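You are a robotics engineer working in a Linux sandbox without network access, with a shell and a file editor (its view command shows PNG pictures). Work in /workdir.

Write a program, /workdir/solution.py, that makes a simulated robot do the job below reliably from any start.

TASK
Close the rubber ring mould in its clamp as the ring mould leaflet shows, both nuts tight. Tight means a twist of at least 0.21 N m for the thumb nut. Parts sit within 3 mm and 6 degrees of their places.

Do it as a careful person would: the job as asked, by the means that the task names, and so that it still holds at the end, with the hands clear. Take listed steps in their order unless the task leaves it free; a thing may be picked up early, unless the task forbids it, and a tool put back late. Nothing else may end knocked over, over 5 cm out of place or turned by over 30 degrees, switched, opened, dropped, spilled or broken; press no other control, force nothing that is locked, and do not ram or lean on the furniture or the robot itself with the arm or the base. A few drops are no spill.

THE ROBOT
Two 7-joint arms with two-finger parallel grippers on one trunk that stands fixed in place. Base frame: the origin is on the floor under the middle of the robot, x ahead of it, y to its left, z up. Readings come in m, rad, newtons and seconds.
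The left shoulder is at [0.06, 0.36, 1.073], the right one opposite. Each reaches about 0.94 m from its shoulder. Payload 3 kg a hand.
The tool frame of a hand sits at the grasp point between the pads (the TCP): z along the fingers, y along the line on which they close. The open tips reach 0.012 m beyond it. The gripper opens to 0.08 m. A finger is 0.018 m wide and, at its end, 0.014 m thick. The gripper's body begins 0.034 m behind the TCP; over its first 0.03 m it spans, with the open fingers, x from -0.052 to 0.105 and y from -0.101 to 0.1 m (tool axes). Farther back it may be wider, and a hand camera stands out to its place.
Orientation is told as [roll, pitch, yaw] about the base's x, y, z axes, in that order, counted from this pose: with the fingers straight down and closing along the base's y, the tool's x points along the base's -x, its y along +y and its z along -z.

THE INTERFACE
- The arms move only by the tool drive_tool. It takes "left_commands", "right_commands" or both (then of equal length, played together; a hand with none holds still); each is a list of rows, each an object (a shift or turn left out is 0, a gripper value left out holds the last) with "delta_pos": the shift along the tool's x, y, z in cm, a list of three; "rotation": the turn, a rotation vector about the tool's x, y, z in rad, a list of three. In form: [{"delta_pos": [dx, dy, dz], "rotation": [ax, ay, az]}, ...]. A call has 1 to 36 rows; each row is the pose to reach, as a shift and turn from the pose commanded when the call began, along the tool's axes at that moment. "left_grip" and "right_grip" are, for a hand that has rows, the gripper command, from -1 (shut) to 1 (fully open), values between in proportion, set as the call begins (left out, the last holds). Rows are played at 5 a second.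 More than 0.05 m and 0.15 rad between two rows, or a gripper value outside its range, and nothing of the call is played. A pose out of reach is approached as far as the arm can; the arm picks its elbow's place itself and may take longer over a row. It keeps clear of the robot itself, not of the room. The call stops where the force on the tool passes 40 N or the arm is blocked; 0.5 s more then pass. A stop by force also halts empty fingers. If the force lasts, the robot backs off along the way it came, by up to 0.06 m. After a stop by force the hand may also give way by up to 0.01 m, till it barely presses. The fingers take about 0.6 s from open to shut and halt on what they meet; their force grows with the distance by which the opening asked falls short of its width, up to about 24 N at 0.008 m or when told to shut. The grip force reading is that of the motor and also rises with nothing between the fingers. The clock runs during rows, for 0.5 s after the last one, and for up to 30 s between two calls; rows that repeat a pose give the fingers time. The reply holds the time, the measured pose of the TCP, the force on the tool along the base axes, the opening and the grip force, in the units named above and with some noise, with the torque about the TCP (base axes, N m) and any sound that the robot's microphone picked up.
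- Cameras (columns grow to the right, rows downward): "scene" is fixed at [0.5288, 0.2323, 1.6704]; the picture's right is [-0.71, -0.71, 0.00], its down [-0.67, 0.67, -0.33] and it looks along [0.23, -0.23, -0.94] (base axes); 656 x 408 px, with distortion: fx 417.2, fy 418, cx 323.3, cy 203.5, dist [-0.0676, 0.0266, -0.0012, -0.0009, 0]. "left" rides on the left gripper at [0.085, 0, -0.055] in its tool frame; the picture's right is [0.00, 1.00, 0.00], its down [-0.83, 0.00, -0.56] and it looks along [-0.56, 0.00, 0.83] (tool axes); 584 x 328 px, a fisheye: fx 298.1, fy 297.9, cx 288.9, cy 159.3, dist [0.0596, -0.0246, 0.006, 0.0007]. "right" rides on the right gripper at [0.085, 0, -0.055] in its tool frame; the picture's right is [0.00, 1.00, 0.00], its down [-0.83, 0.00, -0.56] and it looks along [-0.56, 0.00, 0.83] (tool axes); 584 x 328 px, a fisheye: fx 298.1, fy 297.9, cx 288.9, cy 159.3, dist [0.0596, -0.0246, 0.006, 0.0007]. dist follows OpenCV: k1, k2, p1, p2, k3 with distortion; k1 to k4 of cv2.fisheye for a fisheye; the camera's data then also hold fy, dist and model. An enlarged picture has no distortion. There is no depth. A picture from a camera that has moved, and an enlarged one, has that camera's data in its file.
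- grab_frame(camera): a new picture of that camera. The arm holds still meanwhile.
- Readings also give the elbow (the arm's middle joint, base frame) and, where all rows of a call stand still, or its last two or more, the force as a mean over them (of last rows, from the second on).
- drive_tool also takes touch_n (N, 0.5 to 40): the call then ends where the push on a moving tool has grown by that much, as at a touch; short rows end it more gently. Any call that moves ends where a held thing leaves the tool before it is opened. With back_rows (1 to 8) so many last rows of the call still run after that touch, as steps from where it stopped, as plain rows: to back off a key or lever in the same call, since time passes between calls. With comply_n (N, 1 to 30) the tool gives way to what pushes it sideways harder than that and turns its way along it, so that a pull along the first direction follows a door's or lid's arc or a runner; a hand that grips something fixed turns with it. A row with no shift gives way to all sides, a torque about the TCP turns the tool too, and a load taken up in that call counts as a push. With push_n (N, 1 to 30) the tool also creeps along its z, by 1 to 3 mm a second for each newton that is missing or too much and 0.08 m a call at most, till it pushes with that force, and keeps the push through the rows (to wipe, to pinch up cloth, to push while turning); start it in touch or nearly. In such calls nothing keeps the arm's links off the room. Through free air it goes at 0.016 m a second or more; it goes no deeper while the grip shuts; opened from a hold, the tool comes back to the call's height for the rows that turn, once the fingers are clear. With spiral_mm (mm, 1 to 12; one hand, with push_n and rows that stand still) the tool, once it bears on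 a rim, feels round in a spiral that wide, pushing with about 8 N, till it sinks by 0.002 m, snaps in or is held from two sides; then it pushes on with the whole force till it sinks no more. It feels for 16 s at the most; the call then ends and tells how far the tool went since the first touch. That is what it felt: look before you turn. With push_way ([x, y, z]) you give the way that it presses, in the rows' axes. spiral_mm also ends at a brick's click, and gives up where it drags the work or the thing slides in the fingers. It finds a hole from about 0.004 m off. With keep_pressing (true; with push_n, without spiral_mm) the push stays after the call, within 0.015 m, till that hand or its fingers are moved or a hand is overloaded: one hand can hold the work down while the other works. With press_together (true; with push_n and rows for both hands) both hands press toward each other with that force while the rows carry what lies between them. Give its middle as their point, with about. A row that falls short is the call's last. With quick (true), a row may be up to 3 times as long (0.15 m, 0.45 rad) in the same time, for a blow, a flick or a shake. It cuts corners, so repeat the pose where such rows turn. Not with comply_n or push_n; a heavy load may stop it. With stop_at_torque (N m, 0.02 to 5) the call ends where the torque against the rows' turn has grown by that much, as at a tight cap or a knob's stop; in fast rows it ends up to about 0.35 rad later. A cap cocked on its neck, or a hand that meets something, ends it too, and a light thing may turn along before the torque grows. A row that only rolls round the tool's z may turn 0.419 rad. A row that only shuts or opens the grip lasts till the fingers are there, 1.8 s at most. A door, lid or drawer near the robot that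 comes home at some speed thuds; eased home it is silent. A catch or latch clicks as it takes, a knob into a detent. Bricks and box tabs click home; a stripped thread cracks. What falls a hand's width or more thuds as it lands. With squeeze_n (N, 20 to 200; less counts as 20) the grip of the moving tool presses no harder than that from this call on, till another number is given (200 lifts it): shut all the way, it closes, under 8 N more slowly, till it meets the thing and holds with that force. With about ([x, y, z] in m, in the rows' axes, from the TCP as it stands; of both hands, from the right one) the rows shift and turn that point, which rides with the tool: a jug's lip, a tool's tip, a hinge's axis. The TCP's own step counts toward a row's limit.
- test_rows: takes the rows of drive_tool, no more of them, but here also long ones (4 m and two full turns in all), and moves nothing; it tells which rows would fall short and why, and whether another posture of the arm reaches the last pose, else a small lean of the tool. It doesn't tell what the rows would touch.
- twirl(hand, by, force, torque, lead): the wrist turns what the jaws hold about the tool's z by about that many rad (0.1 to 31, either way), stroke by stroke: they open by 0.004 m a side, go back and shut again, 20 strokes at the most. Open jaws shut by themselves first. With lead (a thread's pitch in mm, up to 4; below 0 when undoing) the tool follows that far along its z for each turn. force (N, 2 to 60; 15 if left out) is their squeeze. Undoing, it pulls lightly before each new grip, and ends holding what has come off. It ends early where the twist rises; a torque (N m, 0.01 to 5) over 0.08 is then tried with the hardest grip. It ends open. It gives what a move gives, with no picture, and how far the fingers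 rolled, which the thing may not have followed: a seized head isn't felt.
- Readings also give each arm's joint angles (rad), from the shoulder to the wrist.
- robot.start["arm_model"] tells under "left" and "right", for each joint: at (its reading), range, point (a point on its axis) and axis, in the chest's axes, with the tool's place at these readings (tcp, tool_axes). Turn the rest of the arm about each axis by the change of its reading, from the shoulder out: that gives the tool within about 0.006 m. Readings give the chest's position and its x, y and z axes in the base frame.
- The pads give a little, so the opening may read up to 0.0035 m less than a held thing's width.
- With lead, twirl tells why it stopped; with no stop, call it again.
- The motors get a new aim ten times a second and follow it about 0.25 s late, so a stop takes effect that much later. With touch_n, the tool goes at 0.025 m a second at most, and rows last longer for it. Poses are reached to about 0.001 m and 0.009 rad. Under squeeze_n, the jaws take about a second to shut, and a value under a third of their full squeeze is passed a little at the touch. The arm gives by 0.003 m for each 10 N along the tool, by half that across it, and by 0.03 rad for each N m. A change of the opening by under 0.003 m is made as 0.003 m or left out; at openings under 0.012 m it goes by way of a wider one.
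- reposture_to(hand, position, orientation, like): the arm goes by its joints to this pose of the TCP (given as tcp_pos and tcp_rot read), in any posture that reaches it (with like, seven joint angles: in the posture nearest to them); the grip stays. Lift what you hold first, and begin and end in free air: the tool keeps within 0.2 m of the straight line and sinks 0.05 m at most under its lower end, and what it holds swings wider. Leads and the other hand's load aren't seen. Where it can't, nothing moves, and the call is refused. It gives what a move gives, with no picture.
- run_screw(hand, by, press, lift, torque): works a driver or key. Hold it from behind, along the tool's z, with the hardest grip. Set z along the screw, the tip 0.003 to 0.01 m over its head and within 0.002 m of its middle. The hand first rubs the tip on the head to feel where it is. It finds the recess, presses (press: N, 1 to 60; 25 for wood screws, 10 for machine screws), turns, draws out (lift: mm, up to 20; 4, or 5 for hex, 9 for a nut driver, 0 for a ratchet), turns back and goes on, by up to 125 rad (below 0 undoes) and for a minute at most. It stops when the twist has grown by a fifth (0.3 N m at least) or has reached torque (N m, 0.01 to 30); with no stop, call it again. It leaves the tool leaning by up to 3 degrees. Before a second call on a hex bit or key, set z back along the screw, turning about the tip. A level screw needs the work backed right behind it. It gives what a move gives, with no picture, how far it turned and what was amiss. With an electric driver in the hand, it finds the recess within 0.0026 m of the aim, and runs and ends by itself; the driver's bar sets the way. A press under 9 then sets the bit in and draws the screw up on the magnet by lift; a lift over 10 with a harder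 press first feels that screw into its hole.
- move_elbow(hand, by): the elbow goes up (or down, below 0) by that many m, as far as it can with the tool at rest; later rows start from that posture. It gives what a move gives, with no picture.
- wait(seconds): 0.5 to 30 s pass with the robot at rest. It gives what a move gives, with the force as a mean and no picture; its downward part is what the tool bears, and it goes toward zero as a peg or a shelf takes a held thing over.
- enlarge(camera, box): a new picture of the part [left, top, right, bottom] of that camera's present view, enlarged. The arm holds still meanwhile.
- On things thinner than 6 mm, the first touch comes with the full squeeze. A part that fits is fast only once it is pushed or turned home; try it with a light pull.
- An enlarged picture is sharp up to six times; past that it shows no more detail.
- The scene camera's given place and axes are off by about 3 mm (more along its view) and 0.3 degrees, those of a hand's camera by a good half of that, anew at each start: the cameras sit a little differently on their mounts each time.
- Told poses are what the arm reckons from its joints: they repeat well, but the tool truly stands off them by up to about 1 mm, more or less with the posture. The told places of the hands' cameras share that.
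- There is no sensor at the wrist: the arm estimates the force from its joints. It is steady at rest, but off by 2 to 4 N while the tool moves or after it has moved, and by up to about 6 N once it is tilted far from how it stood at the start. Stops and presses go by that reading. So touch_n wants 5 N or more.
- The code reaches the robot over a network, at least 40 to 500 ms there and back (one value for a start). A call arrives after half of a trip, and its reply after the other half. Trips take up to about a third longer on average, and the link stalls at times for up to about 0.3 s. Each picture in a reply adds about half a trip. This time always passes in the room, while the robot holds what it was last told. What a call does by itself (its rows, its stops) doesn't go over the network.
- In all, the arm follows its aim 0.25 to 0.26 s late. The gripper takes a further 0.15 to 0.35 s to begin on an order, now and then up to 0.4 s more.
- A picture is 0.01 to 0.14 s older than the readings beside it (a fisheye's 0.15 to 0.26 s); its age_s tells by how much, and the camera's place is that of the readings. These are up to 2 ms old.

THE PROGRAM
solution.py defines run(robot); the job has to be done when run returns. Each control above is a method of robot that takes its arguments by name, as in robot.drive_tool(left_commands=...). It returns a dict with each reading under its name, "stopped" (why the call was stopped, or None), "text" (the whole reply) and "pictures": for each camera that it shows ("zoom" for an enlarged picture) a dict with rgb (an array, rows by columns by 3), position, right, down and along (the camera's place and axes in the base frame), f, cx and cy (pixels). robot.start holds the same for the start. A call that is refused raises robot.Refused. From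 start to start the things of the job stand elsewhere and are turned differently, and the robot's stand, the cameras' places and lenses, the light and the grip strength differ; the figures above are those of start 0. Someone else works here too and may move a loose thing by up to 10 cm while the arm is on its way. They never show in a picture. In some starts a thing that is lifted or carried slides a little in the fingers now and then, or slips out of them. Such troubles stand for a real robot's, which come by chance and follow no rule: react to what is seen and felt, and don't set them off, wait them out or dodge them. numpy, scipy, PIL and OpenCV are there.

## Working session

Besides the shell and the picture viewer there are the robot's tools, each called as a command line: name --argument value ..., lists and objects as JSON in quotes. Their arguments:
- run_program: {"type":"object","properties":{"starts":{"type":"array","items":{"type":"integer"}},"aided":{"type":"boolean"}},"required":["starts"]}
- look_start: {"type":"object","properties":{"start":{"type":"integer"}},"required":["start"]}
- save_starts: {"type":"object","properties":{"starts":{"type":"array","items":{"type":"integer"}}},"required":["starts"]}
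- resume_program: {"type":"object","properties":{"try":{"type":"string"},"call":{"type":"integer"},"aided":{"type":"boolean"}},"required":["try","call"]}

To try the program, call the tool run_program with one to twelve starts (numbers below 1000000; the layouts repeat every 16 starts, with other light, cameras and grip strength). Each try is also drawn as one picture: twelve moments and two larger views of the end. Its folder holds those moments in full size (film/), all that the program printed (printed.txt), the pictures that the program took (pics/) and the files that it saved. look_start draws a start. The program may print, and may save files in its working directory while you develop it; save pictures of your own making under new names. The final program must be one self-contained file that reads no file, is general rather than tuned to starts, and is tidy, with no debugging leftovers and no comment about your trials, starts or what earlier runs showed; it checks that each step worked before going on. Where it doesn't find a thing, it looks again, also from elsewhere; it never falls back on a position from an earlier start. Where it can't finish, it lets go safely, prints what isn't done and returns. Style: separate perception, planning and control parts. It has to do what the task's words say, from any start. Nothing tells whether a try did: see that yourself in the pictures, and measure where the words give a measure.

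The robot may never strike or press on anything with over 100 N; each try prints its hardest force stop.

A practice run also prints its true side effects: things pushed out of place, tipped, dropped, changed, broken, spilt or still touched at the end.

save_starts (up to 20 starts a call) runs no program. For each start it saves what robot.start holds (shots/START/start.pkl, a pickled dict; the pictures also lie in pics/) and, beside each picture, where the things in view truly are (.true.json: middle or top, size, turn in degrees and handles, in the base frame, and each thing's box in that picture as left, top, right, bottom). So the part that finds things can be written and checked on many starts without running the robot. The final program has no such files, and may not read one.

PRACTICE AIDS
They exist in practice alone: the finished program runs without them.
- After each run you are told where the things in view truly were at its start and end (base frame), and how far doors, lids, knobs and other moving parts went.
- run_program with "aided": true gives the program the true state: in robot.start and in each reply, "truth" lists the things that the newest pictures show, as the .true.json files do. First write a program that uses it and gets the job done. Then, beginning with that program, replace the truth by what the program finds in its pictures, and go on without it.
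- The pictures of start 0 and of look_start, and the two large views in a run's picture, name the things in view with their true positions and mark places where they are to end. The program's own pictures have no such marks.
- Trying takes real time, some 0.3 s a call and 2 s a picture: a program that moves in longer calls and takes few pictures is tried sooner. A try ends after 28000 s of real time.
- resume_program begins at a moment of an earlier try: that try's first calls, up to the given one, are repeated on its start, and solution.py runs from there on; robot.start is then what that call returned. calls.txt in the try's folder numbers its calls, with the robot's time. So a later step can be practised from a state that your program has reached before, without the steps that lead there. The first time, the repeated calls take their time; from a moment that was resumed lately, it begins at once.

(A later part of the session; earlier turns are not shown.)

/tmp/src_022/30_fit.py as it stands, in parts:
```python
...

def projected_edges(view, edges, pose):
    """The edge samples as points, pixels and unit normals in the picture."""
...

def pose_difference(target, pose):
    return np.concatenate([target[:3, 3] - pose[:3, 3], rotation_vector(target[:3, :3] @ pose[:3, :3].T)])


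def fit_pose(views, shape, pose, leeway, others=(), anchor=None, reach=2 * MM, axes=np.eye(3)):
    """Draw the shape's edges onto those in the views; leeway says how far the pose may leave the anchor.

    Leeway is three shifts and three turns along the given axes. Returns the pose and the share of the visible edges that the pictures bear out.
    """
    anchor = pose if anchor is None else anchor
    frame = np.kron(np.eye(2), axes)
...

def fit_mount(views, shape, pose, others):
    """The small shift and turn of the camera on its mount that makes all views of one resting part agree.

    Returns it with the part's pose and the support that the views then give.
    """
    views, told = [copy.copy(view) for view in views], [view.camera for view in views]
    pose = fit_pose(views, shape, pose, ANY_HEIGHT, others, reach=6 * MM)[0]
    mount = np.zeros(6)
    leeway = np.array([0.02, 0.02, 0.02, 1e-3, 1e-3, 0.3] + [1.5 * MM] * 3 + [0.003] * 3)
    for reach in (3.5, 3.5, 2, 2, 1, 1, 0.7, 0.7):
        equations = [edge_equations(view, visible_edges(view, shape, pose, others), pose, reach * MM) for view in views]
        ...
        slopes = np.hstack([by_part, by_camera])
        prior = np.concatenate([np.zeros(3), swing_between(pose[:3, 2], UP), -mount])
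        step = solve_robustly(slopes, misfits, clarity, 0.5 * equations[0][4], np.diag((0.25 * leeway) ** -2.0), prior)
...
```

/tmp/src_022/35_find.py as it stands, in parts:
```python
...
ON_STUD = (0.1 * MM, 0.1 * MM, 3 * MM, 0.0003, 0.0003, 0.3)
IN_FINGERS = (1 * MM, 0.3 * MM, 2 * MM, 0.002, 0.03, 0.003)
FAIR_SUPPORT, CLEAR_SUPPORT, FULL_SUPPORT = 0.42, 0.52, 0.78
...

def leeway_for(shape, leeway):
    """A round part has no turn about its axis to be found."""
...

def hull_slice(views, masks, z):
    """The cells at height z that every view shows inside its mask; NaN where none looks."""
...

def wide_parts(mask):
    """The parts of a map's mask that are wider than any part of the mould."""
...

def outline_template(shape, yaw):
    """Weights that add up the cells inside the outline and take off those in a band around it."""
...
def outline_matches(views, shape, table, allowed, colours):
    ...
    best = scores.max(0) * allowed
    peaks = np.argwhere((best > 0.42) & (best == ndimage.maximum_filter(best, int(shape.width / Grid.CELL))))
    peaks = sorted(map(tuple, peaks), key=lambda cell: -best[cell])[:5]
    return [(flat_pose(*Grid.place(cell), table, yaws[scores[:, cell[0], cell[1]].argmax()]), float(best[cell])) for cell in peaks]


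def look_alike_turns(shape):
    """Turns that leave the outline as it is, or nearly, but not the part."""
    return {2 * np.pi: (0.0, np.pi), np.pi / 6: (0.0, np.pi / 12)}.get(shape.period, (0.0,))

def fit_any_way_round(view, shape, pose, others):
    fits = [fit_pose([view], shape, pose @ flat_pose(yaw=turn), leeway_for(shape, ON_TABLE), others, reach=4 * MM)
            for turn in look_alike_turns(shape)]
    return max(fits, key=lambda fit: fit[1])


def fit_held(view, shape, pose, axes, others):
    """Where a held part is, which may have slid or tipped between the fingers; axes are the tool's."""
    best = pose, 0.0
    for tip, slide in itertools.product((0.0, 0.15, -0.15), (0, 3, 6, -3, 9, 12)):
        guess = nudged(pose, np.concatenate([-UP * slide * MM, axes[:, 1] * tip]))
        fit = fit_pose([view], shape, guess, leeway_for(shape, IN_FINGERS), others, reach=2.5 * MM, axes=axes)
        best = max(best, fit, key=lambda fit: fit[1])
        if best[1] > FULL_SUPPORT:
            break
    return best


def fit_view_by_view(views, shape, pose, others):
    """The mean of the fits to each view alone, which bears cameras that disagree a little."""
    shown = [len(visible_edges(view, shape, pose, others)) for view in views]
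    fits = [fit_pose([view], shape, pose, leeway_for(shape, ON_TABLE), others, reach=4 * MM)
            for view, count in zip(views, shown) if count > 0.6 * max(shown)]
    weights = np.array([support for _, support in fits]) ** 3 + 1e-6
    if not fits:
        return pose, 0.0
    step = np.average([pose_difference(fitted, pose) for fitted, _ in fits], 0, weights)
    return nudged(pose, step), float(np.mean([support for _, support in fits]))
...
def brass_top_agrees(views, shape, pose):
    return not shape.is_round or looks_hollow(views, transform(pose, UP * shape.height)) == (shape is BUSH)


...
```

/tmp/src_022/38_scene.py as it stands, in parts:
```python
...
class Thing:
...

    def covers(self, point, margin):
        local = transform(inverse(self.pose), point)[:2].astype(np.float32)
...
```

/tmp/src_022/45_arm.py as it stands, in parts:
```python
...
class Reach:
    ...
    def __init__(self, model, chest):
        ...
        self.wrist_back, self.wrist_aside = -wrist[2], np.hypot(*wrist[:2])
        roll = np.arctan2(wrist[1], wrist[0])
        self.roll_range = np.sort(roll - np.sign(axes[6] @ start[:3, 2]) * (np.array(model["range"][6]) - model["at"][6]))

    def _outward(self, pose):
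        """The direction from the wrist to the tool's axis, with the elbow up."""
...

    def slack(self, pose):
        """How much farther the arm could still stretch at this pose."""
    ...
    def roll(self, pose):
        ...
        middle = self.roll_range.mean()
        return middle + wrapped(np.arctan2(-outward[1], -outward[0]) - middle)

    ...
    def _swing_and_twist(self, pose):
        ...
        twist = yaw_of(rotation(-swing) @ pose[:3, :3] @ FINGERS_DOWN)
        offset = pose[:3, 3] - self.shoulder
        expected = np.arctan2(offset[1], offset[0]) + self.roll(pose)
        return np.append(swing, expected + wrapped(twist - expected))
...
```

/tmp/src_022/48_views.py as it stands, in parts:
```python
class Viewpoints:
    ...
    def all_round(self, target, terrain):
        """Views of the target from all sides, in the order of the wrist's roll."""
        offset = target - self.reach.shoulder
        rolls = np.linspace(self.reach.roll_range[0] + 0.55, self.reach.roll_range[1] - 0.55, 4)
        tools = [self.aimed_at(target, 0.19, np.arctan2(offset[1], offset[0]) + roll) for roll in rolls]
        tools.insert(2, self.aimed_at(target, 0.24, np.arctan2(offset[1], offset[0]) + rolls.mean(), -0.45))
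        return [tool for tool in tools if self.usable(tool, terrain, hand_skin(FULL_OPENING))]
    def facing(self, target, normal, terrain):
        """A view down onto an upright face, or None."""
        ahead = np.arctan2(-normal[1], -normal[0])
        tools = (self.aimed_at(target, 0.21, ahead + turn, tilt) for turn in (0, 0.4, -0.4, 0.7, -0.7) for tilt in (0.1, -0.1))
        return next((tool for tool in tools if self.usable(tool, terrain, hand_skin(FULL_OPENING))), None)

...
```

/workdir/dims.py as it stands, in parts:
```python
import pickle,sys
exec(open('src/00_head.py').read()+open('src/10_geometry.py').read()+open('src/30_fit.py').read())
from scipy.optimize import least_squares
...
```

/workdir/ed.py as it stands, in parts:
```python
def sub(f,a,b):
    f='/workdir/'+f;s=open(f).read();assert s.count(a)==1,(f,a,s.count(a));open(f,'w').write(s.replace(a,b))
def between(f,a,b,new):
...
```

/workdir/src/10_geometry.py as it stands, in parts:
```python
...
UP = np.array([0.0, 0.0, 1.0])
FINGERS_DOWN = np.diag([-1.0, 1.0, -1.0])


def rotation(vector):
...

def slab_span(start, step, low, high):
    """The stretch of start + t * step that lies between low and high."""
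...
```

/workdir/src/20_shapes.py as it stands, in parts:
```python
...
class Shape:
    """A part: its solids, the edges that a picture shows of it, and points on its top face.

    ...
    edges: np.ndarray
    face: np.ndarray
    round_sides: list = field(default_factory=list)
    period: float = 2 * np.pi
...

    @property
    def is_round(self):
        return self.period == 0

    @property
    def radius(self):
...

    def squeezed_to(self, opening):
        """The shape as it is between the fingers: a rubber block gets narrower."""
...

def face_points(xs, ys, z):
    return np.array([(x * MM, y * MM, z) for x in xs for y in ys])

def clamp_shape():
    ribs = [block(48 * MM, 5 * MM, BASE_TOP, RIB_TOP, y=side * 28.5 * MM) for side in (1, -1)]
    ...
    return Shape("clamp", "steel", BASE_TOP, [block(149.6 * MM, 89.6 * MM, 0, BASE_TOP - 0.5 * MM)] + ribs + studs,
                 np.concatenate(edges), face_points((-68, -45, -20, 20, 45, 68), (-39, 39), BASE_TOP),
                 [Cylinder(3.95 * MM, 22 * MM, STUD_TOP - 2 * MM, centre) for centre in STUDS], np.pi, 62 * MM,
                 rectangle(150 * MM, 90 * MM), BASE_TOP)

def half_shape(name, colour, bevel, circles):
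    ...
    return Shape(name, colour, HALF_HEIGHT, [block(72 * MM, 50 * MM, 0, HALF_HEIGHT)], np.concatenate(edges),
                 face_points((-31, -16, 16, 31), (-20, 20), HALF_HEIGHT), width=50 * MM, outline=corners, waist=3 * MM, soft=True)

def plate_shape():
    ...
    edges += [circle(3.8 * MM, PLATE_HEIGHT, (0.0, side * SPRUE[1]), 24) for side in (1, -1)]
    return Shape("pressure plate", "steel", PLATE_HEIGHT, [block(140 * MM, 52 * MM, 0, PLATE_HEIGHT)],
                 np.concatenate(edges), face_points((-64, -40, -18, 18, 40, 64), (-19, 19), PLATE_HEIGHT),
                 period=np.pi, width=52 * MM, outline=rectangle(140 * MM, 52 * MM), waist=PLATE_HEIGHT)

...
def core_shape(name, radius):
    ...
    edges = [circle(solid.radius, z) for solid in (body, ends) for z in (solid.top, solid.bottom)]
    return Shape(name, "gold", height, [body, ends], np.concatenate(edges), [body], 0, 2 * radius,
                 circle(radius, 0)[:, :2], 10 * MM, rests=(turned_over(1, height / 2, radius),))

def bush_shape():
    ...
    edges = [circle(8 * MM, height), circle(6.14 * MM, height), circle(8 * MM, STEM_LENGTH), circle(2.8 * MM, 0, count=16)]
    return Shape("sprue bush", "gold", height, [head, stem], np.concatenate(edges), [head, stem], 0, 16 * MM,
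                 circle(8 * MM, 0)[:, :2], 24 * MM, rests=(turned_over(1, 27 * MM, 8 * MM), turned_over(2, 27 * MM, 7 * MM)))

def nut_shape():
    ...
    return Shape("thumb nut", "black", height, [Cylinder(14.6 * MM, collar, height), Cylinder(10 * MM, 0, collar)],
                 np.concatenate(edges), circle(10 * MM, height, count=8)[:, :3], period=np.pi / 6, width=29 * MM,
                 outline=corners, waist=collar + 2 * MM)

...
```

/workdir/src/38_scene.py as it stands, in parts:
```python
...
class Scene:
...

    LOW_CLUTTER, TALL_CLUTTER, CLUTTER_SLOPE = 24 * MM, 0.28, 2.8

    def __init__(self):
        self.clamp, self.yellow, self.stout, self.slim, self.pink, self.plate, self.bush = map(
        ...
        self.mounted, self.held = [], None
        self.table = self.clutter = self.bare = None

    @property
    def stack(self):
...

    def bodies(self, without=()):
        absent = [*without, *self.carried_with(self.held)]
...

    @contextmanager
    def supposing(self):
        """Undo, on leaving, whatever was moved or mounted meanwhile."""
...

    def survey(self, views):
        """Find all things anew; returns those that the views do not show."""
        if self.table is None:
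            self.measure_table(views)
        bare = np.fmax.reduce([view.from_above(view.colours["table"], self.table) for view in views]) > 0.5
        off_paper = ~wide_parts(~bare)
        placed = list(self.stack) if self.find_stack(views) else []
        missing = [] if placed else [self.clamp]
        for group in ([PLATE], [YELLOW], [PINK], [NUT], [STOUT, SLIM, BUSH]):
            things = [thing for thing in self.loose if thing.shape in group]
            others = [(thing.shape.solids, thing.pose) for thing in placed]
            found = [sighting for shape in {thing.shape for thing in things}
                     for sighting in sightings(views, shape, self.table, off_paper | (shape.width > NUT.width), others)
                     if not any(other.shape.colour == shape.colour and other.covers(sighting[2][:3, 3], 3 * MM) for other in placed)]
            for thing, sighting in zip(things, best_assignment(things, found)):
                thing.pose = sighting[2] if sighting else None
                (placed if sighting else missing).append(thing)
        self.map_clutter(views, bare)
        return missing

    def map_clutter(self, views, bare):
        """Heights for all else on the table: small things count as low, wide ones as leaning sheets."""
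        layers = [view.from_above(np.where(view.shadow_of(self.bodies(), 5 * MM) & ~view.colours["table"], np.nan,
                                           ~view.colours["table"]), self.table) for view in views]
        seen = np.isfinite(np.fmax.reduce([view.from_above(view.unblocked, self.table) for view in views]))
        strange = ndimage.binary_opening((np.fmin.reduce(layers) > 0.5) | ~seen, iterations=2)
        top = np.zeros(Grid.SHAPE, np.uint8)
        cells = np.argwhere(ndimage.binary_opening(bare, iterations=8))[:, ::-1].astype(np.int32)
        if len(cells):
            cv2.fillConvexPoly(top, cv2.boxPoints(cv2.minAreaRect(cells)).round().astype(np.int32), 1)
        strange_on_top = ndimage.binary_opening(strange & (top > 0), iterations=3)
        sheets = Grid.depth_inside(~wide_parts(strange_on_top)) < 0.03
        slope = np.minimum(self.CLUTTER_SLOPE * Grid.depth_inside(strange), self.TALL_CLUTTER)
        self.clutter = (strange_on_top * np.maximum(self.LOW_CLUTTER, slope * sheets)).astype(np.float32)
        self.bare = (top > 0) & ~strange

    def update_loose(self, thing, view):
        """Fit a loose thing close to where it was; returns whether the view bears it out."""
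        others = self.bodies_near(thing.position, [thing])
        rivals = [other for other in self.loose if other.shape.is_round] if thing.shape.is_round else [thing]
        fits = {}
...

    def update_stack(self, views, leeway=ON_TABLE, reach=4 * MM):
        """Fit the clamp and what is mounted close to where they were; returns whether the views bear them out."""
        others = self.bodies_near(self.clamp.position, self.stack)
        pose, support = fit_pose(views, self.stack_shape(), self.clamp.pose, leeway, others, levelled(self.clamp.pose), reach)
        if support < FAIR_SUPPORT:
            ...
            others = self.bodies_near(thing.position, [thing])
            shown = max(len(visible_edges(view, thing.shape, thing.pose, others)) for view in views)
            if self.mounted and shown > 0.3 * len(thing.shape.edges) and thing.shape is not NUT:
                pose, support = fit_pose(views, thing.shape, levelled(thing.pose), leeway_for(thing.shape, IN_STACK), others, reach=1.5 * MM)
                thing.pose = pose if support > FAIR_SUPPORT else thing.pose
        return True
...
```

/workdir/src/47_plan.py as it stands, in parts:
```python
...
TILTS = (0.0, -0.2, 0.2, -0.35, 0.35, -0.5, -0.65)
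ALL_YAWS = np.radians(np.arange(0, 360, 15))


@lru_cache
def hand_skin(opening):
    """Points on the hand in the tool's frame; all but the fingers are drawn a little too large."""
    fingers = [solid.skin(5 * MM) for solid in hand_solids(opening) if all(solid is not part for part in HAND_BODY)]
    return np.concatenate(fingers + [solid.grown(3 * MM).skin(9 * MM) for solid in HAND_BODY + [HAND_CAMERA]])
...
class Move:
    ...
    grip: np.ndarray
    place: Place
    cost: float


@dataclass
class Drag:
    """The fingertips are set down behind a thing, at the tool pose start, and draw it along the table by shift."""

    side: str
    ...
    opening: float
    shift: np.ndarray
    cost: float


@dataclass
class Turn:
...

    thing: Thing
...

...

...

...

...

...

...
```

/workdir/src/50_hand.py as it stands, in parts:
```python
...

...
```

```bash
cd /workdir && python - <<'E'
from ed import *
f='src/20_shapes.py'
sub(f,'"""A part: its solids, the edges that a picture shows of it, and points on its top face.','"""A part: its solids and the edges that a picture shows of it.')
sub(f,"    face: np.ndarray\n","")
between(f,"    @property\n    def radius","    def squeezed_to","")
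between(f,"def face_points","def clamp_shape","")
sub(f,'''                 np.concatenate(edges), face_points((-68, -45, -20, 20, 45, 68), (-39, 39), BASE_TOP),
                 [Cylinder(3.95 * MM, 22 * MM, STUD_TOP - 2 * MM, centre) for centre in STUDS], np.pi, 62 * MM,
                 rectangle(150 * MM, 90 * MM), BASE_TOP)''','''                 np.concatenate(edges), [Cylinder(3.95 * MM, 22 * MM, STUD_TOP - 2 * MM, centre) for centre in STUDS],
                 period=np.pi, width=62 * MM, outline=rectangle(150 * MM, 90 * MM), waist=BASE_TOP)''')
sub(f,"face_points((-31, -16, 16, 31), (-20, 20), HALF_HEIGHT), width","width")
sub(f,'''PLATE_HEIGHT)],
                 np.concatenate(edges), face_points((-64, -40, -18, 18, 40, 64), (-19, 19), PLATE_HEIGHT),
''','''PLATE_HEIGHT)], np.concatenate(edges),
''')
sub(f,'''np.concatenate(edges), circle(10 * MM, height, count=8)[:, :3], period=np.pi / 6, width=29 * MM,
                 outline=corners,''','''np.concatenate(edges), period=np.pi / 6, width=29 * MM, outline=corners,''')
sub(f,'''[body], 0, 2 * radius,
                 circle(radius, 0)[:, :2], 10 * MM, rests''','''[body], period=0, width=2 * radius,
                 outline=circle(radius, 0)[:, :2], waist=10 * MM, rests''')
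sub(f,'''[head, stem], 0, 16 * MM,
                 circle(8 * MM, 0)[:, :2], 24 * MM, rests=(''','''[head, stem], period=0, width=16 * MM,
                 outline=circle(8 * MM, 0)[:, :2], waist=24 * MM,
                 rests=(''')

# ---- fitting
f='src/30_fit.py'
between(f,'def fit_mount','    for reach in (3.5','''def fit_mount(views, shape, pose, others):
    """The small shift and turn of the camera on its mount that makes all views of a part on the table agree.

    Returns it with the part's pose and the support that the views then give.
    """
    views, told, table = [copy.copy(view) for view in views], [view.camera for view in views], pose[2, 3]
    pose = fit_pose(views, shape, pose, ON_TABLE, others, reach=6 * MM)[0]
    mount = np.zeros(6)
    leeway = np.array([0.02, 0.02, 0.5 * MM, 1e-3, 1e-3, 0.3] + [1.5 * MM] * 3 + [0.003] * 3)
''')
sub(f,"prior = np.concatenate([np.zeros(3), swing","prior = np.concatenate([UP * (table - pose[2, 3]), swing")
sub(f,'''    Leeway is three shifts and three turns along the given axes. Returns the pose and the share of the visible edges that the pictures bear out.
''','''    Leeway is three shifts and three turns along the given axes.
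    Returns the pose and its support: the share of the visible edges that the pictures bear out.
''')
sub(f,'''def projected_edges''','''def share_shown(view, shape, pose, others):
    return len(visible_edges(view, shape, pose, others)) / len(shape.edges)


def projected_edges''')

f='src/35_find.py'
sub(f,"IN_FINGERS =","IN_SEAT = (0.3 * MM, 0.3 * MM, 2 * MM, 0.0003, 0.0003, 0.02)\nIN_FINGERS =")
between(f,'def leeway_for','def hull_slice','''def fit_resting(views, shape, pose, leeway, others, reach=4 * MM):
    """A fit of a part that is not held; a round one has no turn about its axis to be found."""
    spins = shape.is_round and abs(pose[2, 2]) > 0.5
    return fit_pose(views, shape, pose, leeway[:5] + (1e-3,) if spins else leeway, others, reach=reach)


def likeliest(fits):
    """The best of some fits; the first is the one expected, and gives way only to a clearly better one."""
    expected, *others = fits
    return max([(expected, expected[1] + 0.08)] + [(fit, fit[1]) for fit in others], key=lambda entry: entry[1])[0]


''')
sub(f,"key=lambda cell: -best[cell])[:5]","key=lambda cell: -best[cell])[:8]")
between(f,'def fit_any_way_round','def fit_view_by_view','''def fit_any_way_round(view, shape, pose, others):
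    fits = [fit_resting([view], shape, pose @ flat_pose(yaw=turn), ON_TABLE, others) for turn in look_alike_turns(shape)]
    return max(fits, key=lambda fit: fit[1])


def fit_held(view, shape, pose, axes, others):
    """Where a held part is, which may have slid or tipped between the fingers; axes are the tool's."""
    fits = []
    for tip, slide in itertools.product((0.0, 0.15, -0.15), (0, 3, 6, -3, 9, 12)):
        guess = nudged(pose, np.concatenate([-UP * slide * MM, axes[:, 1] * tip]))
        fits.append(fit_pose([view], shape, guess, IN_FINGERS, others, reach=2.5 * MM, axes=axes))
        if fits[-1][1] > FULL_SUPPORT:
            break
    return likeliest(fits)


''')
sub(f,'''    shown = [len(visible_edges(view, shape, pose, others)) for view in views]
    fits = [fit_pose([view], shape, pose, leeway_for(shape, ON_TABLE), others, reach=4 * MM)
            for view, count in zip(views, shown) if count > 0.6 * max(shown)]
    weights = np.array([support for _, support in fits]) ** 3 + 1e-6
    if not fits:
        return pose, 0.0
''','''    shown = [share_shown(view, shape, pose, others) for view in views]
    fits = [fit_resting([view], shape, pose, ON_TABLE, others) for view, share in zip(views, shown) if share > 0.6 * max(shown)]
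    if not fits:
        return pose, 0.0
    weights = np.array([support for _, support in fits]) ** 3 + 1e-6
''')
sub(f,'''    return not shape.is_round or looks_hollow(views, transform(pose, UP * shape.height)) == (shape is BUSH)
''','''    return not (shape.is_round and is_upright(pose)) or looks_hollow(views, transform(pose, UP * shape.height)) == (shape is BUSH)
''')
s=open('/workdir/'+f).read().rstrip('\n')+'''


def brass_spots(views, table, allowed):
    """Places on the table at which something small looks like brass, the likeliest first."""
    def share_of_views(z):
        layers = np.array([view.from_above(view.colours["gold"], z) for view in views])
        return np.nansum(layers, 0) / np.maximum(np.isfinite(layers).sum(0), 1)

    disc = outline_template(SLIM, 0.0)
    scores = np.max([cv2.filter2D(share_of_views(table + z * MM).astype(np.float32), -1, disc) for z in (12, 22, 33)], 0) * allowed
    return [np.append(Grid.place(cell), table) for cell in peaks_of(scores, 0.25, 40 * MM)[:6]]


def silhouette_match(view, shape, pose, evidence):
    """Slide the part over the table to where its silhouette stands out best: (score, pose)."""
    def shrunk(image):
        return cv2.resize(image.astype(np.float32), None, fx=0.25, fy=0.25, interpolation=cv2.INTER_AREA)

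    inside = shrunk(view.shadow_of([(shape.solids, pose)], 0.0))
    if inside.sum() < 9:
        return 0.0, pose
    reach = int(0.4 * np.sqrt(inside.sum())) | 1
    near = cv2.dilate(inside, cv2.getStructuringElement(cv2.MORPH_ELLIPSE, (reach + 2, reach + 2)))
    left, top, width, height = cv2.boundingRect((near > 0).astype(np.uint8))
    template = (inside / inside.sum() - (near - inside) / (near - inside).sum())[top:top + height, left:left + width]
    _, score, _, corner = cv2.minMaxLoc(cv2.matchTemplate(shrunk(evidence), template, cv2.TM_CCORR))
    middle = corners_of((shape.solids, pose)).mean(0)
    pixel = view.project(middle) + 4 * (np.array(corner) - (left, top))
    return score, shifted(pose, view.on_level(pixel, middle[2]) - middle)


def close_sightings(view, shape, spot, others):
    """Fits of a brass part near the spot, standing and in each of its rests: (pose, support)."""
    evidence = (0.5 * view.colours["gold"] + 0.5 * ~view.colours["table"]) * (view.unblocked & ~view.shadow_of(others, 1.5 * MM))
    fits = []
    for rest in (np.eye(4), *shape.rests):
        yaws = ALL_YAWS if abs(rest[2, 2]) < 0.5 else (0.0,)
        matches = sorted((silhouette_match(view, shape, flat_pose(*spot, yaw) @ rest, evidence) for yaw in yaws), key=lambda match: -match[0])
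        for _, guess in matches[:4]:
            score, guess = silhouette_match(view, shape, guess, evidence)
            if score > 0.3:
                fits.append(fit_resting([view], shape, guess, ON_TABLE, others))
    return fits


'''
open('/workdir/'+f,'w').write(s)
between(f,"    peaks = np.argwhere((best > 0.42)","def look_alike_turns",'''    return [(flat_pose(*Grid.place(cell), table, yaws[scores[:, cell[0], cell[1]].argmax()]), float(best[cell]))
            for cell in peaks_of(best, 0.42, shape.width)[:8]]


''')
sub(f,"def outline_template",'''def peaks_of(scores, least, spacing):
    """The cells at which a map's scores peak, the highest first."""
    peaks = np.argwhere((scores > least) & (scores == ndimage.maximum_filter(scores, int(spacing / Grid.CELL))))
    return sorted(map(tuple, peaks), key=lambda cell: -scores[cell])


def outline_template''')
sub('src/47_plan.py',"ALL_YAWS = np.radians(np.arange(0, 360, 15))\n","")
sub('src/10_geometry.py',"FINGERS_DOWN = np.diag([-1.0, 1.0, -1.0])\n","FINGERS_DOWN = np.diag([-1.0, 1.0, -1.0])\nALL_YAWS = np.radians(np.arange(0, 360, 15))\n")

# ---- scene
f='src/38_scene.py'
sub(f,"    LOW_CLUTTER, TALL_CLUTTER, CLUTTER_SLOPE = 24 * MM, 0.28, 2.8\n","    LOW_CLUTTER, TALL_CLUTTER, CLUTTER_SLOPE = 24 * MM, 0.28, 2.8\n    SEATED = 2.2 * MM\n")
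sub(f,"        self.table = self.clutter = self.bare = None\n","        self.table = self.clutter = self.bare = None\n        self.brass_spots = []\n")
sub(f,'''    def bodies(self''','''    @property
    def missing(self):
        return [part for part in self.loose if part.pose is None]

    def bodies(self''')
sub(f,'''    @contextmanager
    def supposing''','''    def take_out(self, thing):
        self.mounted.remove(thing)

    @contextmanager
    def supposing''')
between(f,"    def survey(self","    def update_stack",'''    def survey(self, views):
        """Find all things anew; returns those that the views do not show."""
        if self.table is None:
            self.measure_table(views)
        bare = np.fmax.reduce([view.from_above(view.colours["table"], self.table) for view in views]) > 0.5
        top = table_top(bare)
        open_ground = top & ~wide_parts(~bare)
        placed = list(self.stack) if self.find_stack(views) else []
        missing = [] if placed else [self.clamp]
        for group in ([PLATE], [YELLOW], [PINK], [NUT], [STOUT, SLIM, BUSH]):
            things = [thing for thing in self.loose if thing.shape in group]
            others = [(thing.shape.solids, thing.pose) for thing in placed]
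            found = [sighting for shape in {thing.shape for thing in things}
                     for sighting in sightings(views, shape, self.table, open_ground | (shape.width > NUT.width), others)
                     if not any(other.shape.colour == shape.colour and other.covers(sighting[2][:3, 3], 3 * MM) for other in placed)]
            for thing, sighting in zip(things, best_assignment(things, found)):
                thing.pose = sighting[2] if sighting else None
                (placed if sighting else missing).append(thing)
        self.map_clutter(views, top)
        self.brass_spots = [spot for spot in brass_spots(views, self.table, open_ground)
                            if not any(thing.shape.colour == "gold" and thing.covers(spot, 6 * MM) for thing in placed)]
        return missing

    def map_clutter(self, views, top):
        """Heights for all else on the table: small things count as low, wide ones as leaning sheets."""
        layers = [view.from_above(np.where(view.shadow_of(self.bodies(), 5 * MM) & ~view.colours["table"], np.nan,
                                           ~view.colours["table"]), self.table) for view in views]
        seen = np.isfinite(np.fmax.reduce([view.from_above(view.unblocked, self.table) for view in views]))
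        strange = ndimage.binary_opening((np.fmin.reduce(layers) > 0.5) | ~seen, iterations=2)
        strange_on_top = ndimage.binary_opening(strange & top, iterations=3)
        sheets = Grid.depth_inside(~wide_parts(strange_on_top)) < 0.03
        slope = np.minimum(self.CLUTTER_SLOPE * Grid.depth_inside(strange), self.TALL_CLUTTER)
        self.clutter = (strange_on_top * np.maximum(self.LOW_CLUTTER, slope * sheets)).astype(np.float32)
        self.bare = top & ~strange

    def identify(self, view, spot, suspect):
        """Find which brass part is near the spot and how it lies; the suspect takes that part's former pose."""
        others = self.bodies_near(spot, [suspect])
        fits = [] if suspect.pose is None else [(suspect, fit_resting([view], suspect.shape, suspect.pose, ON_TABLE, others))]
        fits += [(thing, fit) for thing in self.loose if thing.shape.is_round
                 for fit in close_sightings(view, thing.shape, np.append(spot[:2], self.table), others)]
        merits = [((thing, pose), support * (1 if brass_top_agrees([view], thing.shape, pose) else 0.6))
                  for thing, (pose, support) in fits if share_shown(view, thing.shape, pose, others) > 0.25]
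        if not merits or (best := likeliest(merits))[1] < CLEAR_SUPPORT:
            return False
        thing, pose = best[0]
        suspect.pose, thing.pose = thing.pose, pose
        self.clutter[Grid.paint(np.zeros(Grid.SHAPE, np.uint8), corners_of(([solid.grown(8 * MM) for solid in thing.shape.solids], pose)), 1) > 0] = 0
        return True

    def update_loose(self, thing, view):
        """Fit a loose thing close to where it was; returns whether the view could be made sense of."""
        pose, support = fit_any_way_round(view, thing.shape, thing.pose, self.bodies_near(thing.position, [thing]))
        if thing.shape.is_round and (support < FULL_SUPPORT or not brass_top_agrees([view], thing.shape, pose)):
            return self.identify(view, thing.position, thing)
        if support > CLEAR_SUPPORT:
            thing.pose = nearest_equivalent(thing.shape, pose, thing.pose)
        return support > CLEAR_SUPPORT

    def find_in_place(self, thing, place, view):
        """Look for a part in or just above its place, and count it as mounted if it sits home; returns whether it is there."""
        others = self.bodies_near(place.pose[:3, 3], [thing])
        fits = [fit_resting([view], thing.shape, raised(place.pose, gap), IN_SEAT, others, 2 * MM) for gap in np.arange(0, place.entry, 2.5 * MM)]
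        pose, support = likeliest(fits)
        if support > FAIR_SUPPORT:
            seated = pose[2, 3] - place.pose[2, 3] < self.SEATED
            thing.pose = raised(pose, seated * (place.pose[2, 3] - pose[2, 3]))
            self.mounted += [thing] * bool(seated)
        return support > FAIR_SUPPORT

''')
sub(f,'''            shown = max(len(visible_edges(view, thing.shape, thing.pose, others)) for view in views)
            if self.mounted and shown > 0.3 * len(thing.shape.edges) and thing.shape is not NUT:
                pose, support = fit_pose(views, thing.shape, levelled(thing.pose), leeway_for(thing.shape, IN_STACK), others, reach=1.5 * MM)
''','''            if self.mounted and thing.shape is not NUT and share_shown(view, thing.shape, thing.pose, others) > 0.25:
                pose, support = fit_resting([view], thing.shape, levelled(thing.pose), IN_STACK, others, 1.5 * MM)
''')
sub(f,"def update_stack(self, views,","def update_stack(self, view,")
sub(f,"returns whether the views bear them out.","returns whether the view bears them out.")
sub(f,"fit_pose(views, self.stack_shape()","fit_pose([view], self.stack_shape()")
sub('src/35_find.py','def wide_parts','''def table_top(bare):
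    """The map's cells that lie on the table: the smallest rectangle round all that is seen bare."""
    top = np.zeros(Grid.SHAPE, np.uint8)
    cells = np.argwhere(ndimage.binary_opening(bare, iterations=8))[:, ::-1].astype(np.int32)
    if len(cells):
        cv2.fillConvexPoly(top, cv2.boxPoints(cv2.minAreaRect(cells)).round().astype(np.int32), 1)
    return top > 0


def wide_parts''')
E
python /tmp/a.py 0 8 > /tmp/o1 & python /tmp/a.py 8 16 > /tmp/o2; wait; cat /tmp/o1 /tmp/o2
```

```text
0 [] 744 [1. 1. 1. 1. 1. 1. 0. 1. 1.] 12.5
1 [] 741 [1. 3. 2. 0. 0. 0. 1. 1. 1.] 10.8
2 [] 738 [2. 2. 4. 2. 2. 2. 1. 2. 2.] 13.1
3 [] 740 [2. 1. 2. 2. 2. 1. 2. 2. 2.] 14.4
4 [] 739 [1. 0. 2. 1. 1. 1. 0. 2. 1.] 10.7
5 [] 736 [2. 3. 2. 3. 4. 2. 3. 4. 2.] 10.2
6 [] 745 [3. 2. 3. 3. 3. 1. 2. 3. 5.] 13.5
7 [] 738 [1. 1. 1. 1. 0. 1. 1. 1. 2.] 11.6
8 [] 739 [1. 3. 1. 1. 1. 1. 1. 1. 1.] 12.2
9 [] 739 [1. 2. 3. 1. 2. 3. 3. 1. 2.] 12.9
10 [] 741 [2. 3. 3. 0. 1. 1. 3. 1. 3.] 12.3
11 [] 739 [1. 2. 1. 2. 4. 0. 2. 1. 1.] 12.9
12 [] 746 [2. 1. 1. 3. 2. 2. 2. 2. 3.] 11.6
13 [] 744 [1. 1. 2. 1. 1. 2. 2. 1. 2.] 11.1
14 [] 746 [4. 3. 4. 3. 3. 3. 4. 2. 2.] 10.9
15 [] 741 [1. 1. 1. 1. 1. 0. 0. 1. 1.] 11.8
```

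```bash
cd /workdir && cat > /tmp/c.py <<'E'
import sys; sys.path.insert(0,'/workdir')
from sv import *
L=[]
def test(v,p,susp):
    sc=Scene();sc.table=.74;sc.clutter=np.zeros(Grid.SHAPE,np.float32);t0=time.time()
    th=getattr(sc,susp)
    fits=sorted([(round(s,2),t.name[:5],round(np.degrees(lean_of(q)))) for t in (sc.stout,sc.slim,sc.bush) for q,s in close_sightings(v,t.shape,p,[])])[::-1][:5]
    ok=sc.identify(v,p,th);f=[t for t in sc.parts if t.pose is not None]
    print(v.n,round(v.local(p)[2],2),ok,fits,[(t.name,t.position*1e3,t.pose[:3,2]) for t in f],round(time.time()-t0,1))
    L.append(crop(v,p+UP*.01,.035,220,draw(v,f[0].shape,f[0].pose) if f else None))
p=np.array([.487,-.073,.74])
for v in [v for v in views_between('022_start40',100,200,.028) if v.contains(v.project(p),40)][:7]: test(v,p,'stout')
p=np.array([.514,-.046,.74])
for v in [v for v in views_between('022_start43',100,400) if v.contains(v.project(p),40) and v.n in (126,132,134,283,317,363,365)]: test(v,p,'bush')
mont(L,'v/a.png',5,1)
V=views_between('022_start43',0,13)
sc=Scene();print([t.name for t in sc.survey(V)],sc.table,sc.brass_spots)
E
python /tmp/c.py
```

```text
109 0.44 True [(0.95, 'sprue', 0), (0.94, 'slim ', 0), (0.72, 'stout', 90), (0.72, 'stout', 90), (0.71, 'stout', 90)] [('sprue bush', array([ 639.02, -115.94,  739.96]), array([-0., -0.,  1.]))] 0.9
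115 0.43 True [(0.74, 'stout', 90), (0.74, 'stout', 90), (0.74, 'stout', 90), (0.73, 'stout', 90), (0.72, 'slim ', 90)] [('stout core', array([490.36, -87.84, 749.66]), array([-0.27,  0.96,  0.  ]))] 1.0
126 0.44 True [(0.95, 'sprue', 0), (0.94, 'slim ', 0), (0.7, 'stout', 90), (0.7, 'stout', 90), (0.66, 'stout', 90)] [('sprue bush', array([ 639.04, -115.99,  739.96]), array([-0.,  0.,  1.]))] 0.9
131 0.44 True [(0.7, 'stout', 90), (0.69, 'stout', 90), (0.69, 'stout', 90), (0.69, 'slim ', 90), (0.68, 'stout', 90)] [('stout core', array([484.44, -65.26, 749.7 ]), array([ 0.27, -0.96, -0.  ]))] 0.9
142 0.4 True [(0.95, 'sprue', 0), (0.89, 'slim ', 0), (0.7, 'slim ', 90), (0.69, 'stout', 90), (0.69, 'slim ', 90)] [('sprue bush', array([ 640.57, -116.61,  739.96]), array([-0., -0.,  1.]))] 0.8
150 0.42 True [(0.94, 'sprue', 0), (0.93, 'slim ', 0), (0.77, 'slim ', 90), (0.76, 'slim ', 90), (0.73, 'stout', 90)] [('sprue bush', array([ 637.14, -119.6 ,  739.96]), array([-0.,  0.,  1.]))] 0.8
153 0.15 True [(0.82, 'stout', 90), (0.82, 'stout', 90), (0.82, 'stout', 90), (0.81, 'stout', 90), (0.31, 'slim ', 90)] [('stout core', array([484.36, -61.05, 751.2 ]), array([ 0.28, -0.96,  0.  ]))] 1.6
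126 0.24 True [(0.75, 'slim ', 0), (0.58, 'slim ', 90), (0.58, 'slim ', 90), (0.46, 'sprue', 180), (0.35, 'sprue', 0)] [('slim core', array([571.97,  55.96, 739.59]), array([ 0., -0.,  1.]))] 0.9
132 0.44 True [(0.83, 'slim ', 0), (0.53, 'sprue', 0), (0.53, 'slim ', 90), (0.53, 'slim ', 90), (0.53, 'slim ', 90)] [('slim core', array([572.83,  56.45, 739.95]), array([-0., -0.,  1.]))] 0.6
363 0.44 True [(0.94, 'sprue', 180), (0.76, 'slim ', 0), (0.72, 'sprue', 0), (0.55, 'slim ', 90), (0.55, 'slim ', 90)] [('sprue bush', array([562.39, -38.68, 773.97]), array([ 0.,  0., -1.]))] 0.7
['slim core'] 0.7442577505536071 [array([0.57, 0.06, 0.74]), array([0.68, 0.31, 0.74]), array([0.66, 0.32, 0.74]), array([0.73, 0.16, 0.74])]
```

View /workdir/v/a.png

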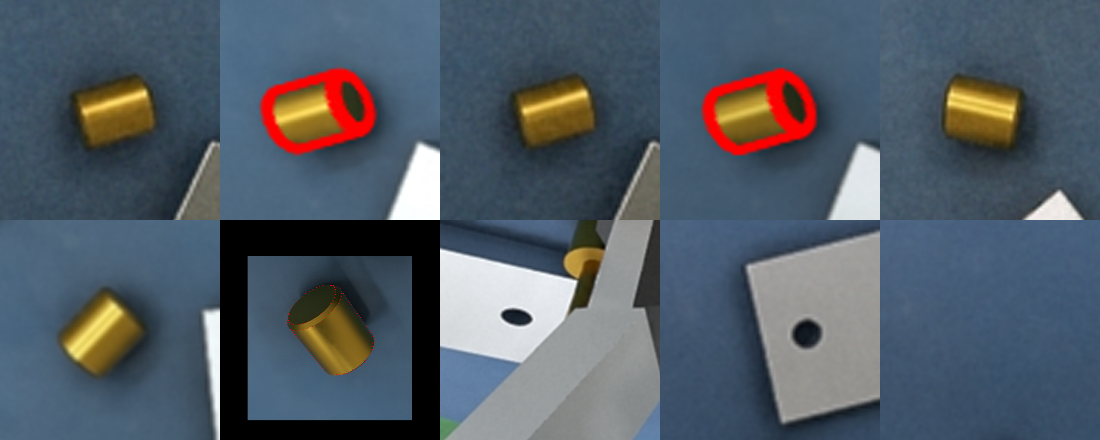

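```bash
cd /workdir && python - <<'E'
from ed import *
f='src/45_arm.py'
between(f,'    def _outward','    def slack','''    def _forearm(self, pose):
        """Roughly the forearm's direction, with the elbow up."""
        return unit(unit(pose[:3, 3] - self.wrist_back * pose[:3, 2] - self.shoulder) - 0.25 * UP)

    def _outward(self, pose):
        """The direction from the wrist to the tool's axis."""
        forearm, along = self._forearm(pose), pose[:3, 2]
        return unit(forearm - (forearm @ along) * along)

    def bend(self, pose):
        """The angle by which the tool points more steeply down than the forearm."""
        forearm, along = self._forearm(pose), pose[:3, 2]
        return np.arccos(forearm @ along) * np.sign(forearm[2] - along[2] + 0.2)

''')
sub(f,"expected = np.arctan2(offset[1], offset[0]) + self.roll(pose)","expected = heading_of(pose[:3, 3] - self.shoulder) + self.roll(pose)")
sub(f,"        offset = pose[:3, 3] - self.shoulder\n","")
sub(f,"roll = np.arctan2(wrist[1], wrist[0])","roll = heading_of(wrist)")
sub(f,"wrapped(np.arctan2(-outward[1], -outward[0]) - middle)","wrapped(heading_of(-outward) - middle)")
f='src/48_views.py'
sub(f,"        offset = target - self.reach.shoulder\n","        ahead = heading_of(target - self.reach.shoulder)\n")
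sub(f,"0.19, np.arctan2(offset[1], offset[0]) + roll)","0.19, ahead + roll)")
sub(f,"0.24, np.arctan2(offset[1], offset[0]) + rolls","0.24, ahead + rolls")
sub(f,'''        """A view down onto an upright face, or None."""
        ahead = np.arctan2(-normal[1], -normal[0])
        tools = (self.aimed_at(target, 0.21, ahead + turn, tilt) for turn in (0, 0.4, -0.4, 0.7, -0.7) for tilt in (0.1, -0.1))
''','''        """A view down onto the target from the side of the normal, or from the arm's own side; None if there is none."""
        ahead = heading_of(target - self.reach.shoulder if normal is None else -normal)
        tools = (self.aimed_at(target, 0.21, ahead + turn, tilt) for turn in (0, 0.4, -0.4, 0.7, -0.7) for tilt in (0.1, -0.1))
''')

f='src/47_plan.py'
sub(f,'''

@lru_cache
def hand_skin''','''TIPPING_TILTS = ((-0.87, 0.51), (0.51, -0.87))
RIGHT_ANGLE_TILTS = ((0.51, 0.51 - np.pi / 2),)
STEADY_TILTS = ((0.05, 0.05), (-0.05, -0.05), (0.3, 0.3), (-0.4, -0.4))


@lru_cache
def hand_skin''')
sub(f,'''    place: Place
    cost: float

''','''    place: Place
    cost: float

    @property
    def tools(self):
        return [self.thing.pose @ self.grip, self.place.pose @ self.grip]

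''')
sub(f,'''    shift: np.ndarray
    cost: float

''','''    shift: np.ndarray
    cost: float

    @property
    def tools(self):
        return [self.start]

''')
between(f,'def grip_pose','def grip_yaws','''def tool_height(tips, tilt):
    """How high the TCP is when the lowest corner of the tilted fingers is at the height tips."""
    return tips + FINGER_TIP * np.cos(tilt) + 9.5 * MM * abs(np.sin(tilt))


def grip_pose(shape, yaw, tilt=0.0, offset=0.0):
    return flat_pose(yaw=yaw) @ make_pose((-offset, 0, tool_height(TIP_HEIGHTS[shape], tilt)), tool_axes(0.0, tilt))


''')
between(f,'        self.scene, self.reaches = scene, reaches','    def move_to','''        self.scene, self.reaches = scene, reaches
        self.failures = []

    def note_failure(self, side, tools):
        """Remember tool poses at which something went wrong, so that other ways are preferred."""
        self.failures += [(side, tool) for tool in tools]

    def cost(self, side, terrain, tool, opening):
        failed = sum(other == side and is_near(tool, pose, 5 * MM, 0.15) for other, pose in self.failures)
        return pose_cost(self.reaches[side], terrain, tool, hand_skin(opening)) + 0.6 * failed

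    def grip_costs(self, side, terrain, shape, pose, yaws, tilt, offset):
        costs = {yaw: self.cost(side, terrain, pose @ grip_pose(shape, yaw, tilt, offset), opening_for(shape)) for yaw in yaws}
        return {yaw: cost for yaw, cost in costs.items() if np.isfinite(cost)}

''')
sub(f,'def grip_yaws','''def opening_for(shape):
    return shape.width + 2 * FINGER_GAP


def grip_yaws''')
sub(f,'''                    turns.append(Turn(thing, fixed, terrain, None if thing.pose is None else self.move_to(thing, place, terrain)))
''','''                    turns.append(Turn(thing, fixed, terrain, self.move_to(thing, place, terrain) if thing.stands else None))
''')
sub(f,'''                lean = abs(np.sin(tilt))
                start = frame @ make_pose((behind + FINGER_GAP + 9.5 * MM, 0, 2 * MM + FINGER_TIP * np.cos(tilt) + 9.5 * MM * lean),
                                          tool_axes(yaw, tilt))
                costs = [pose_cost(self.reaches[side], terrain, shifted(start, share * shift), hand_skin(opening)) for share in (0, 0.5, 1.1)]
                drags.append(Drag(side, thing, start, opening, shift, onward + max(costs) + 3 * lean + 20 * distance))
''','''                start = frame @ make_pose((behind + FINGER_GAP + 9.5 * MM, 0, tool_height(2 * MM, tilt)), tool_axes(yaw, tilt))
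                costs = [self.cost(side, terrain, shifted(start, share * shift), opening) for share in (0, 0.5, 1.1)]
                drags.append(Drag(side, thing, start, opening, shift, onward + max(costs) + 3 * abs(tilt) + 20 * distance))
''')
sub(f,'''    def stands_in_another''','''    def leaning_cost(self, side, terrain, tool, shape):
        """The cost of a pose that may lean far, which must not bring the wrist near to straight."""
        return self.cost(side, terrain, tool, opening_for(shape)) if self.reaches[side].bend(tool) > 0.45 else np.inf

    def toppled_grips(self, thing, terrain, tilts):
        """Grips on a toppled part with the hand leaning to the end that is to come up: (cost, side, grip, later tilt)."""
        axis, grips = thing.pose[:3, 2], []
        ends = (0.0,) if thing.shape is BUSH else (0.0, np.pi)
        for heading in ALL_YAWS if abs(axis[2]) > 0.5 else heading_of(axis) + np.array(ends):
            ahead = rotation(UP * heading)[:, 0]
            spot = thing.position + ahead * (((corners_of((thing.shape.solids, thing.pose)) - thing.position) @ ahead).max() - 4.5 * MM)
            for side, (tilt, later) in itertools.product(self.reaches, tilts):
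                tool = make_pose((*spot[:2], self.scene.table + tool_height(2 * MM, tilt)), tool_axes(heading + np.pi * (tilt > 0), tilt))
                grips.append((self.leaning_cost(side, terrain, tool, thing.shape), side, inverse(thing.pose) @ tool, later))
        return sorted((grip for grip in grips if np.isfinite(grip[0])), key=lambda grip: grip[0])

    def toppled_moves(self, thing, terrain, tilts):
        """Moves of a toppled part to roomy spots, with the tool going from the first of two tilts to the second."""
        grips = self.toppled_grips(thing, terrain, tilts)[:3]
        spots = self.free_spots(thing, terrain, (0.0,), lambda pose: terrain.room_around(thing.shape, pose) > 25 * MM
                                and self.upright_slacks(pose[:3, 3]).max() > 0.04) if grips else ()
        for (spot_cost, spot), (grip_cost, side, grip, tilt) in itertools.product(itertools.islice(spots, 40), grips):
            for yaw in ALL_YAWS:
                tool = make_pose(spot[:3, 3], tool_axes(yaw, tilt))
                sunk = self.scene.table - corners_of((thing.shape.solids, tool @ inverse(grip)))[:, 2].min()
                tool = raised(tool, max(sunk, tool_height(1.5 * MM, tilt)))
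                cost = 0.3 * spot_cost + grip_cost + self.leaning_cost(side, terrain, tool, thing.shape)
                if np.isfinite(cost):
                    yield Move(side, thing, grip, Place(tool @ inverse(grip)), cost)

    def righting_move(self, thing):
        """A move that tips a toppled part a quarter turn towards upright, or brings it to where that can be done."""
        terrain = Terrain(self.scene, [thing])
        on_its_stem = thing.shape is BUSH and abs(thing.pose[2, 2]) < 0.5
        tilts = RIGHT_ANGLE_TILTS if on_its_stem else TIPPING_TILTS
        moves = list(itertools.islice(self.toppled_moves(thing, terrain, tilts), 60))
        if not moves:
            onward = ((move, self.toppled_grips(Thing(thing.shape, move.place.pose), terrain, tilts))
                      for move in self.toppled_moves(thing, terrain, STEADY_TILTS))
            moves = list(itertools.islice((replace(move, cost=move.cost + grips[0][0]) for move, grips in onward if grips), 60))
        return min(moves, key=lambda move: move.cost, default=None)

    def stands_in_another''')
sub(f,"inward = yaw_of(flat_pose(yaw=np.arctan2(*(self.scene.clamp.position - nut.position)[1::-1])) @ inverse(pose))","inward = heading_of(self.scene.clamp.position - nut.position) - yaw_of(pose)")
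between(f,"    def next_move",None,'''    def next_move(self):
        """What to do next: make room for a part that could not be taken in its turn, or else mount the next one."""
        turns = self.foresee()
        for turn in turns:
            if turn.thing.stands and (turn.move is None or self.stands_in_another(turn.thing)):
                move = self.move_aside(turn) or (self.drag_clear(turn) if turn.thing.shape.period >= np.pi else None)
                if move:
                    return move
        thing = turns[0].thing
        if thing.pose is None:
            raise Trouble(f"the {thing.name} was not found")
        move = turns[0].move if thing.stands else self.righting_move(thing)
        if move is None:
            raise Trouble(f"the {thing.name} cannot be brought to its place")
        return move

    def bare_spot(self):
        """A hand, and its pose with the fingertips on bare table near the clamp."""
        terrain = Terrain(self.scene)
        spots = [Grid.place(cell) for cell in 10 * np.argwhere(terrain.room[::10, ::10] > 30 * MM)]
        spots = sorted(spots, key=lambda spot: np.linalg.norm(spot - self.scene.clamp.position[:2]))[:150]
        tools = [flat_pose(*spot, self.scene.table + FINGER_TIP) @ make_pose(axes=FINGERS_DOWN) for spot in spots]
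        options = [(self.cost(side, terrain, tool, 0.02) + 0.005 * rank, side, rank) for rank, tool in enumerate(tools) for side in self.reaches]
        cost, side, rank = min(options, default=(np.inf, None, None))
        if not np.isfinite(cost):
            raise Trouble("no bare spot of the table is within reach")
        return side, tools[rank]


''')
sub('src/10_geometry.py','def slab_span','''def pose_difference(target, pose):
    return np.concatenate([target[:3, 3] - pose[:3, 3], rotation_vector(target[:3, :3] @ pose[:3, :3].T)])


def is_near(pose, other, distance, angle):
    return np.abs(pose[:3, 3] - other[:3, 3]).max() < distance and np.abs(pose_difference(pose, other)[3:]).max() < angle


def slab_span''')
between('src/30_fit.py','def pose_difference','def fit_pose','')
sub('src/38_scene.py','''    def covers(self''','''    @property
    def stands(self):
        return self.pose is not None and is_upright(self.pose)

    def covers(self''')

# ---- hand
f='src/50_hand.py'
between(f,'    def is_at','    def travel','''    def is_at(self, pose, tolerance):
        return is_near(self.pose, pose, tolerance, 11 * tolerance)

    def straighten(self):
        """Bring the elbow back over the shoulder if it has wandered round."""
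        if abs(self.read("joint angles")[2]) > 0.25:
            with suppress(self.robot.Refused):
                self.reading = self.robot.reposture_to(hand=self.side, position=self.read("tcp_pos").tolist(),
                                                       orientation=self.read("tcp_rot").tolist(), like=self.first_posture)

''')
sub(f,'''        self.lens = robot''','''        self.first_posture = self.read("joint angles").tolist()
        self.lens = robot''')
between(f,'    def feel_along','    def open_to','''    def feel_down(self, depth):
        """Go down by the depth until something is touched; returns whether it was."""
        count = int(np.clip(np.ceil(depth / (3 * MM)), 1, self.ROWS_PER_CALL))
        return bool(self.play([raised(self.pose, -depth * (row + 1) / count) for row in range(count)], touch_n=self.TOUCH))

    def press(self, force, wiggle=False, **options):
        """Press straight down where the tool stands, if asked working it a little to and fro."""
        steps = np.diag([1 * MM, 1 * MM, 0, 0, 0, 0.025])[[5, 0, 1]] if wiggle else []
        poses = [nudged(self.pose, sign * step) for step in steps for sign in (1, 1, -1, -1)]
        self.play(poses + [self.pose] * 5, push_n=force, push_way=(-UP @ self.pose[:3, :3]).tolist(), **options)

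''')
sub(f,'''        bare.blockers = view.blockers[:1]
''','''        bare.blockers = view.blockers[:1]
        if share_shown(bare, self.load, self.pose @ self.load_pose, others) < 0.12:
            return True
''')
sub(f,'"""Measure how the load sits in the fingers; returns whether the view bears it out."""','"""Measure how the load sits in the fingers, unless it is hidden; returns False if it is not there."""')
E
python - <<'E'
import sys,pickle,glob; sys.path.insert(0,'/workdir')
from dl import *
import collections
S={sh.name:sh for sh in (YELLOW,PINK,PLATE,STOUT,SLIM,BUSH,NUT,CLAMP)}
for r in (32,33,41,44):
    F=pickle.load(open(f'/workdir/runs/022_start{r}/fits.pkl','rb'))
    log=open(f'/workdir/runs/022_start{r}/log.txt').read().split('\n')
    ns={int(l.split()[0]) for l in log if 'MEAS' in l or 'shifted in' in l}
    o=[]
    for n in sorted(ns):
        e=[e for e in F if e['n']==n]
        if e: e=e[0];o.append(f"{e['name'][:3]}{len(e['px'])/len(S[e['name']].edges):.2f}/{e['s']:.2f}")
    print(r,' '.join(o))
E
```

```text
32 cla0.89/0.82 thu0.62/1.00 yel0.57/0.91 yel0.29/0.82 sto0.44/0.92 sto0.29/0.89 sli0.38/0.89 sli0.28/0.87 pin0.63/0.99 pin0.51/0.99 pre0.91/0.98 pre0.69/0.99 thu0.64/0.91 thu0.67/0.92 thu0.67/0.94 thu0.64/0.90 spr0.85/0.90 spr0.52/0.67
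33 yel0.56/0.91 yel0.29/0.84 sto0.41/0.91 sto0.29/0.87 sli0.36/0.90 sli0.00/0.00 sli0.38/0.93 sli0.27/0.91 pin0.63/0.96 pin0.45/1.00 pre0.91/0.97 pre0.75/0.97 thu0.67/1.00 thu0.62/0.98 thu0.67/0.93 thu0.62/0.64 spr0.80/0.89 spr0.43/0.88
41 pin0.64/1.00 yel0.53/0.95 yel0.56/0.91 yel0.32/0.88 yel0.36/0.88 yel0.30/0.84 sto0.39/0.88 sto0.28/0.88 sli0.39/0.91 sli0.31/0.72 pin0.63/0.97 pin0.61/1.00 pin0.61/0.99 pin0.61/1.00 pin0.61/1.00 pin0.62/0.63 pin0.63/0.94 pin0.57/0.57 pre0.83/0.98 pre0.70/1.00 thu0.67/0.94 thu0.61/0.65 thu0.64/1.00 thu0.61/0.84 spr0.79/0.89 spr0.49/0.93 spr1.15/0.13 spr0.49/0.64
44 yel0.57/0.99 yel0.32/0.86 yel0.34/0.83 yel0.32/0.87 yel0.33/0.87 yel0.31/0.88 yel0.57/0.94 yel0.30/0.86 yel0.37/0.87 yel0.31/0.87 yel0.31/0.97 sto0.42/0.93 sto0.29/0.89 sli0.38/0.94 sli0.26/0.93 pin0.63/0.23 pin0.52/1.00 pre0.91/0.97 pre0.79/0.63 thu0.67/0.65 thu0.68/0.53 thu0.70/0.97 thu0.70/0.98 spr0.76/0.76 spr0.49/0.96 spr0.49/0.75
```

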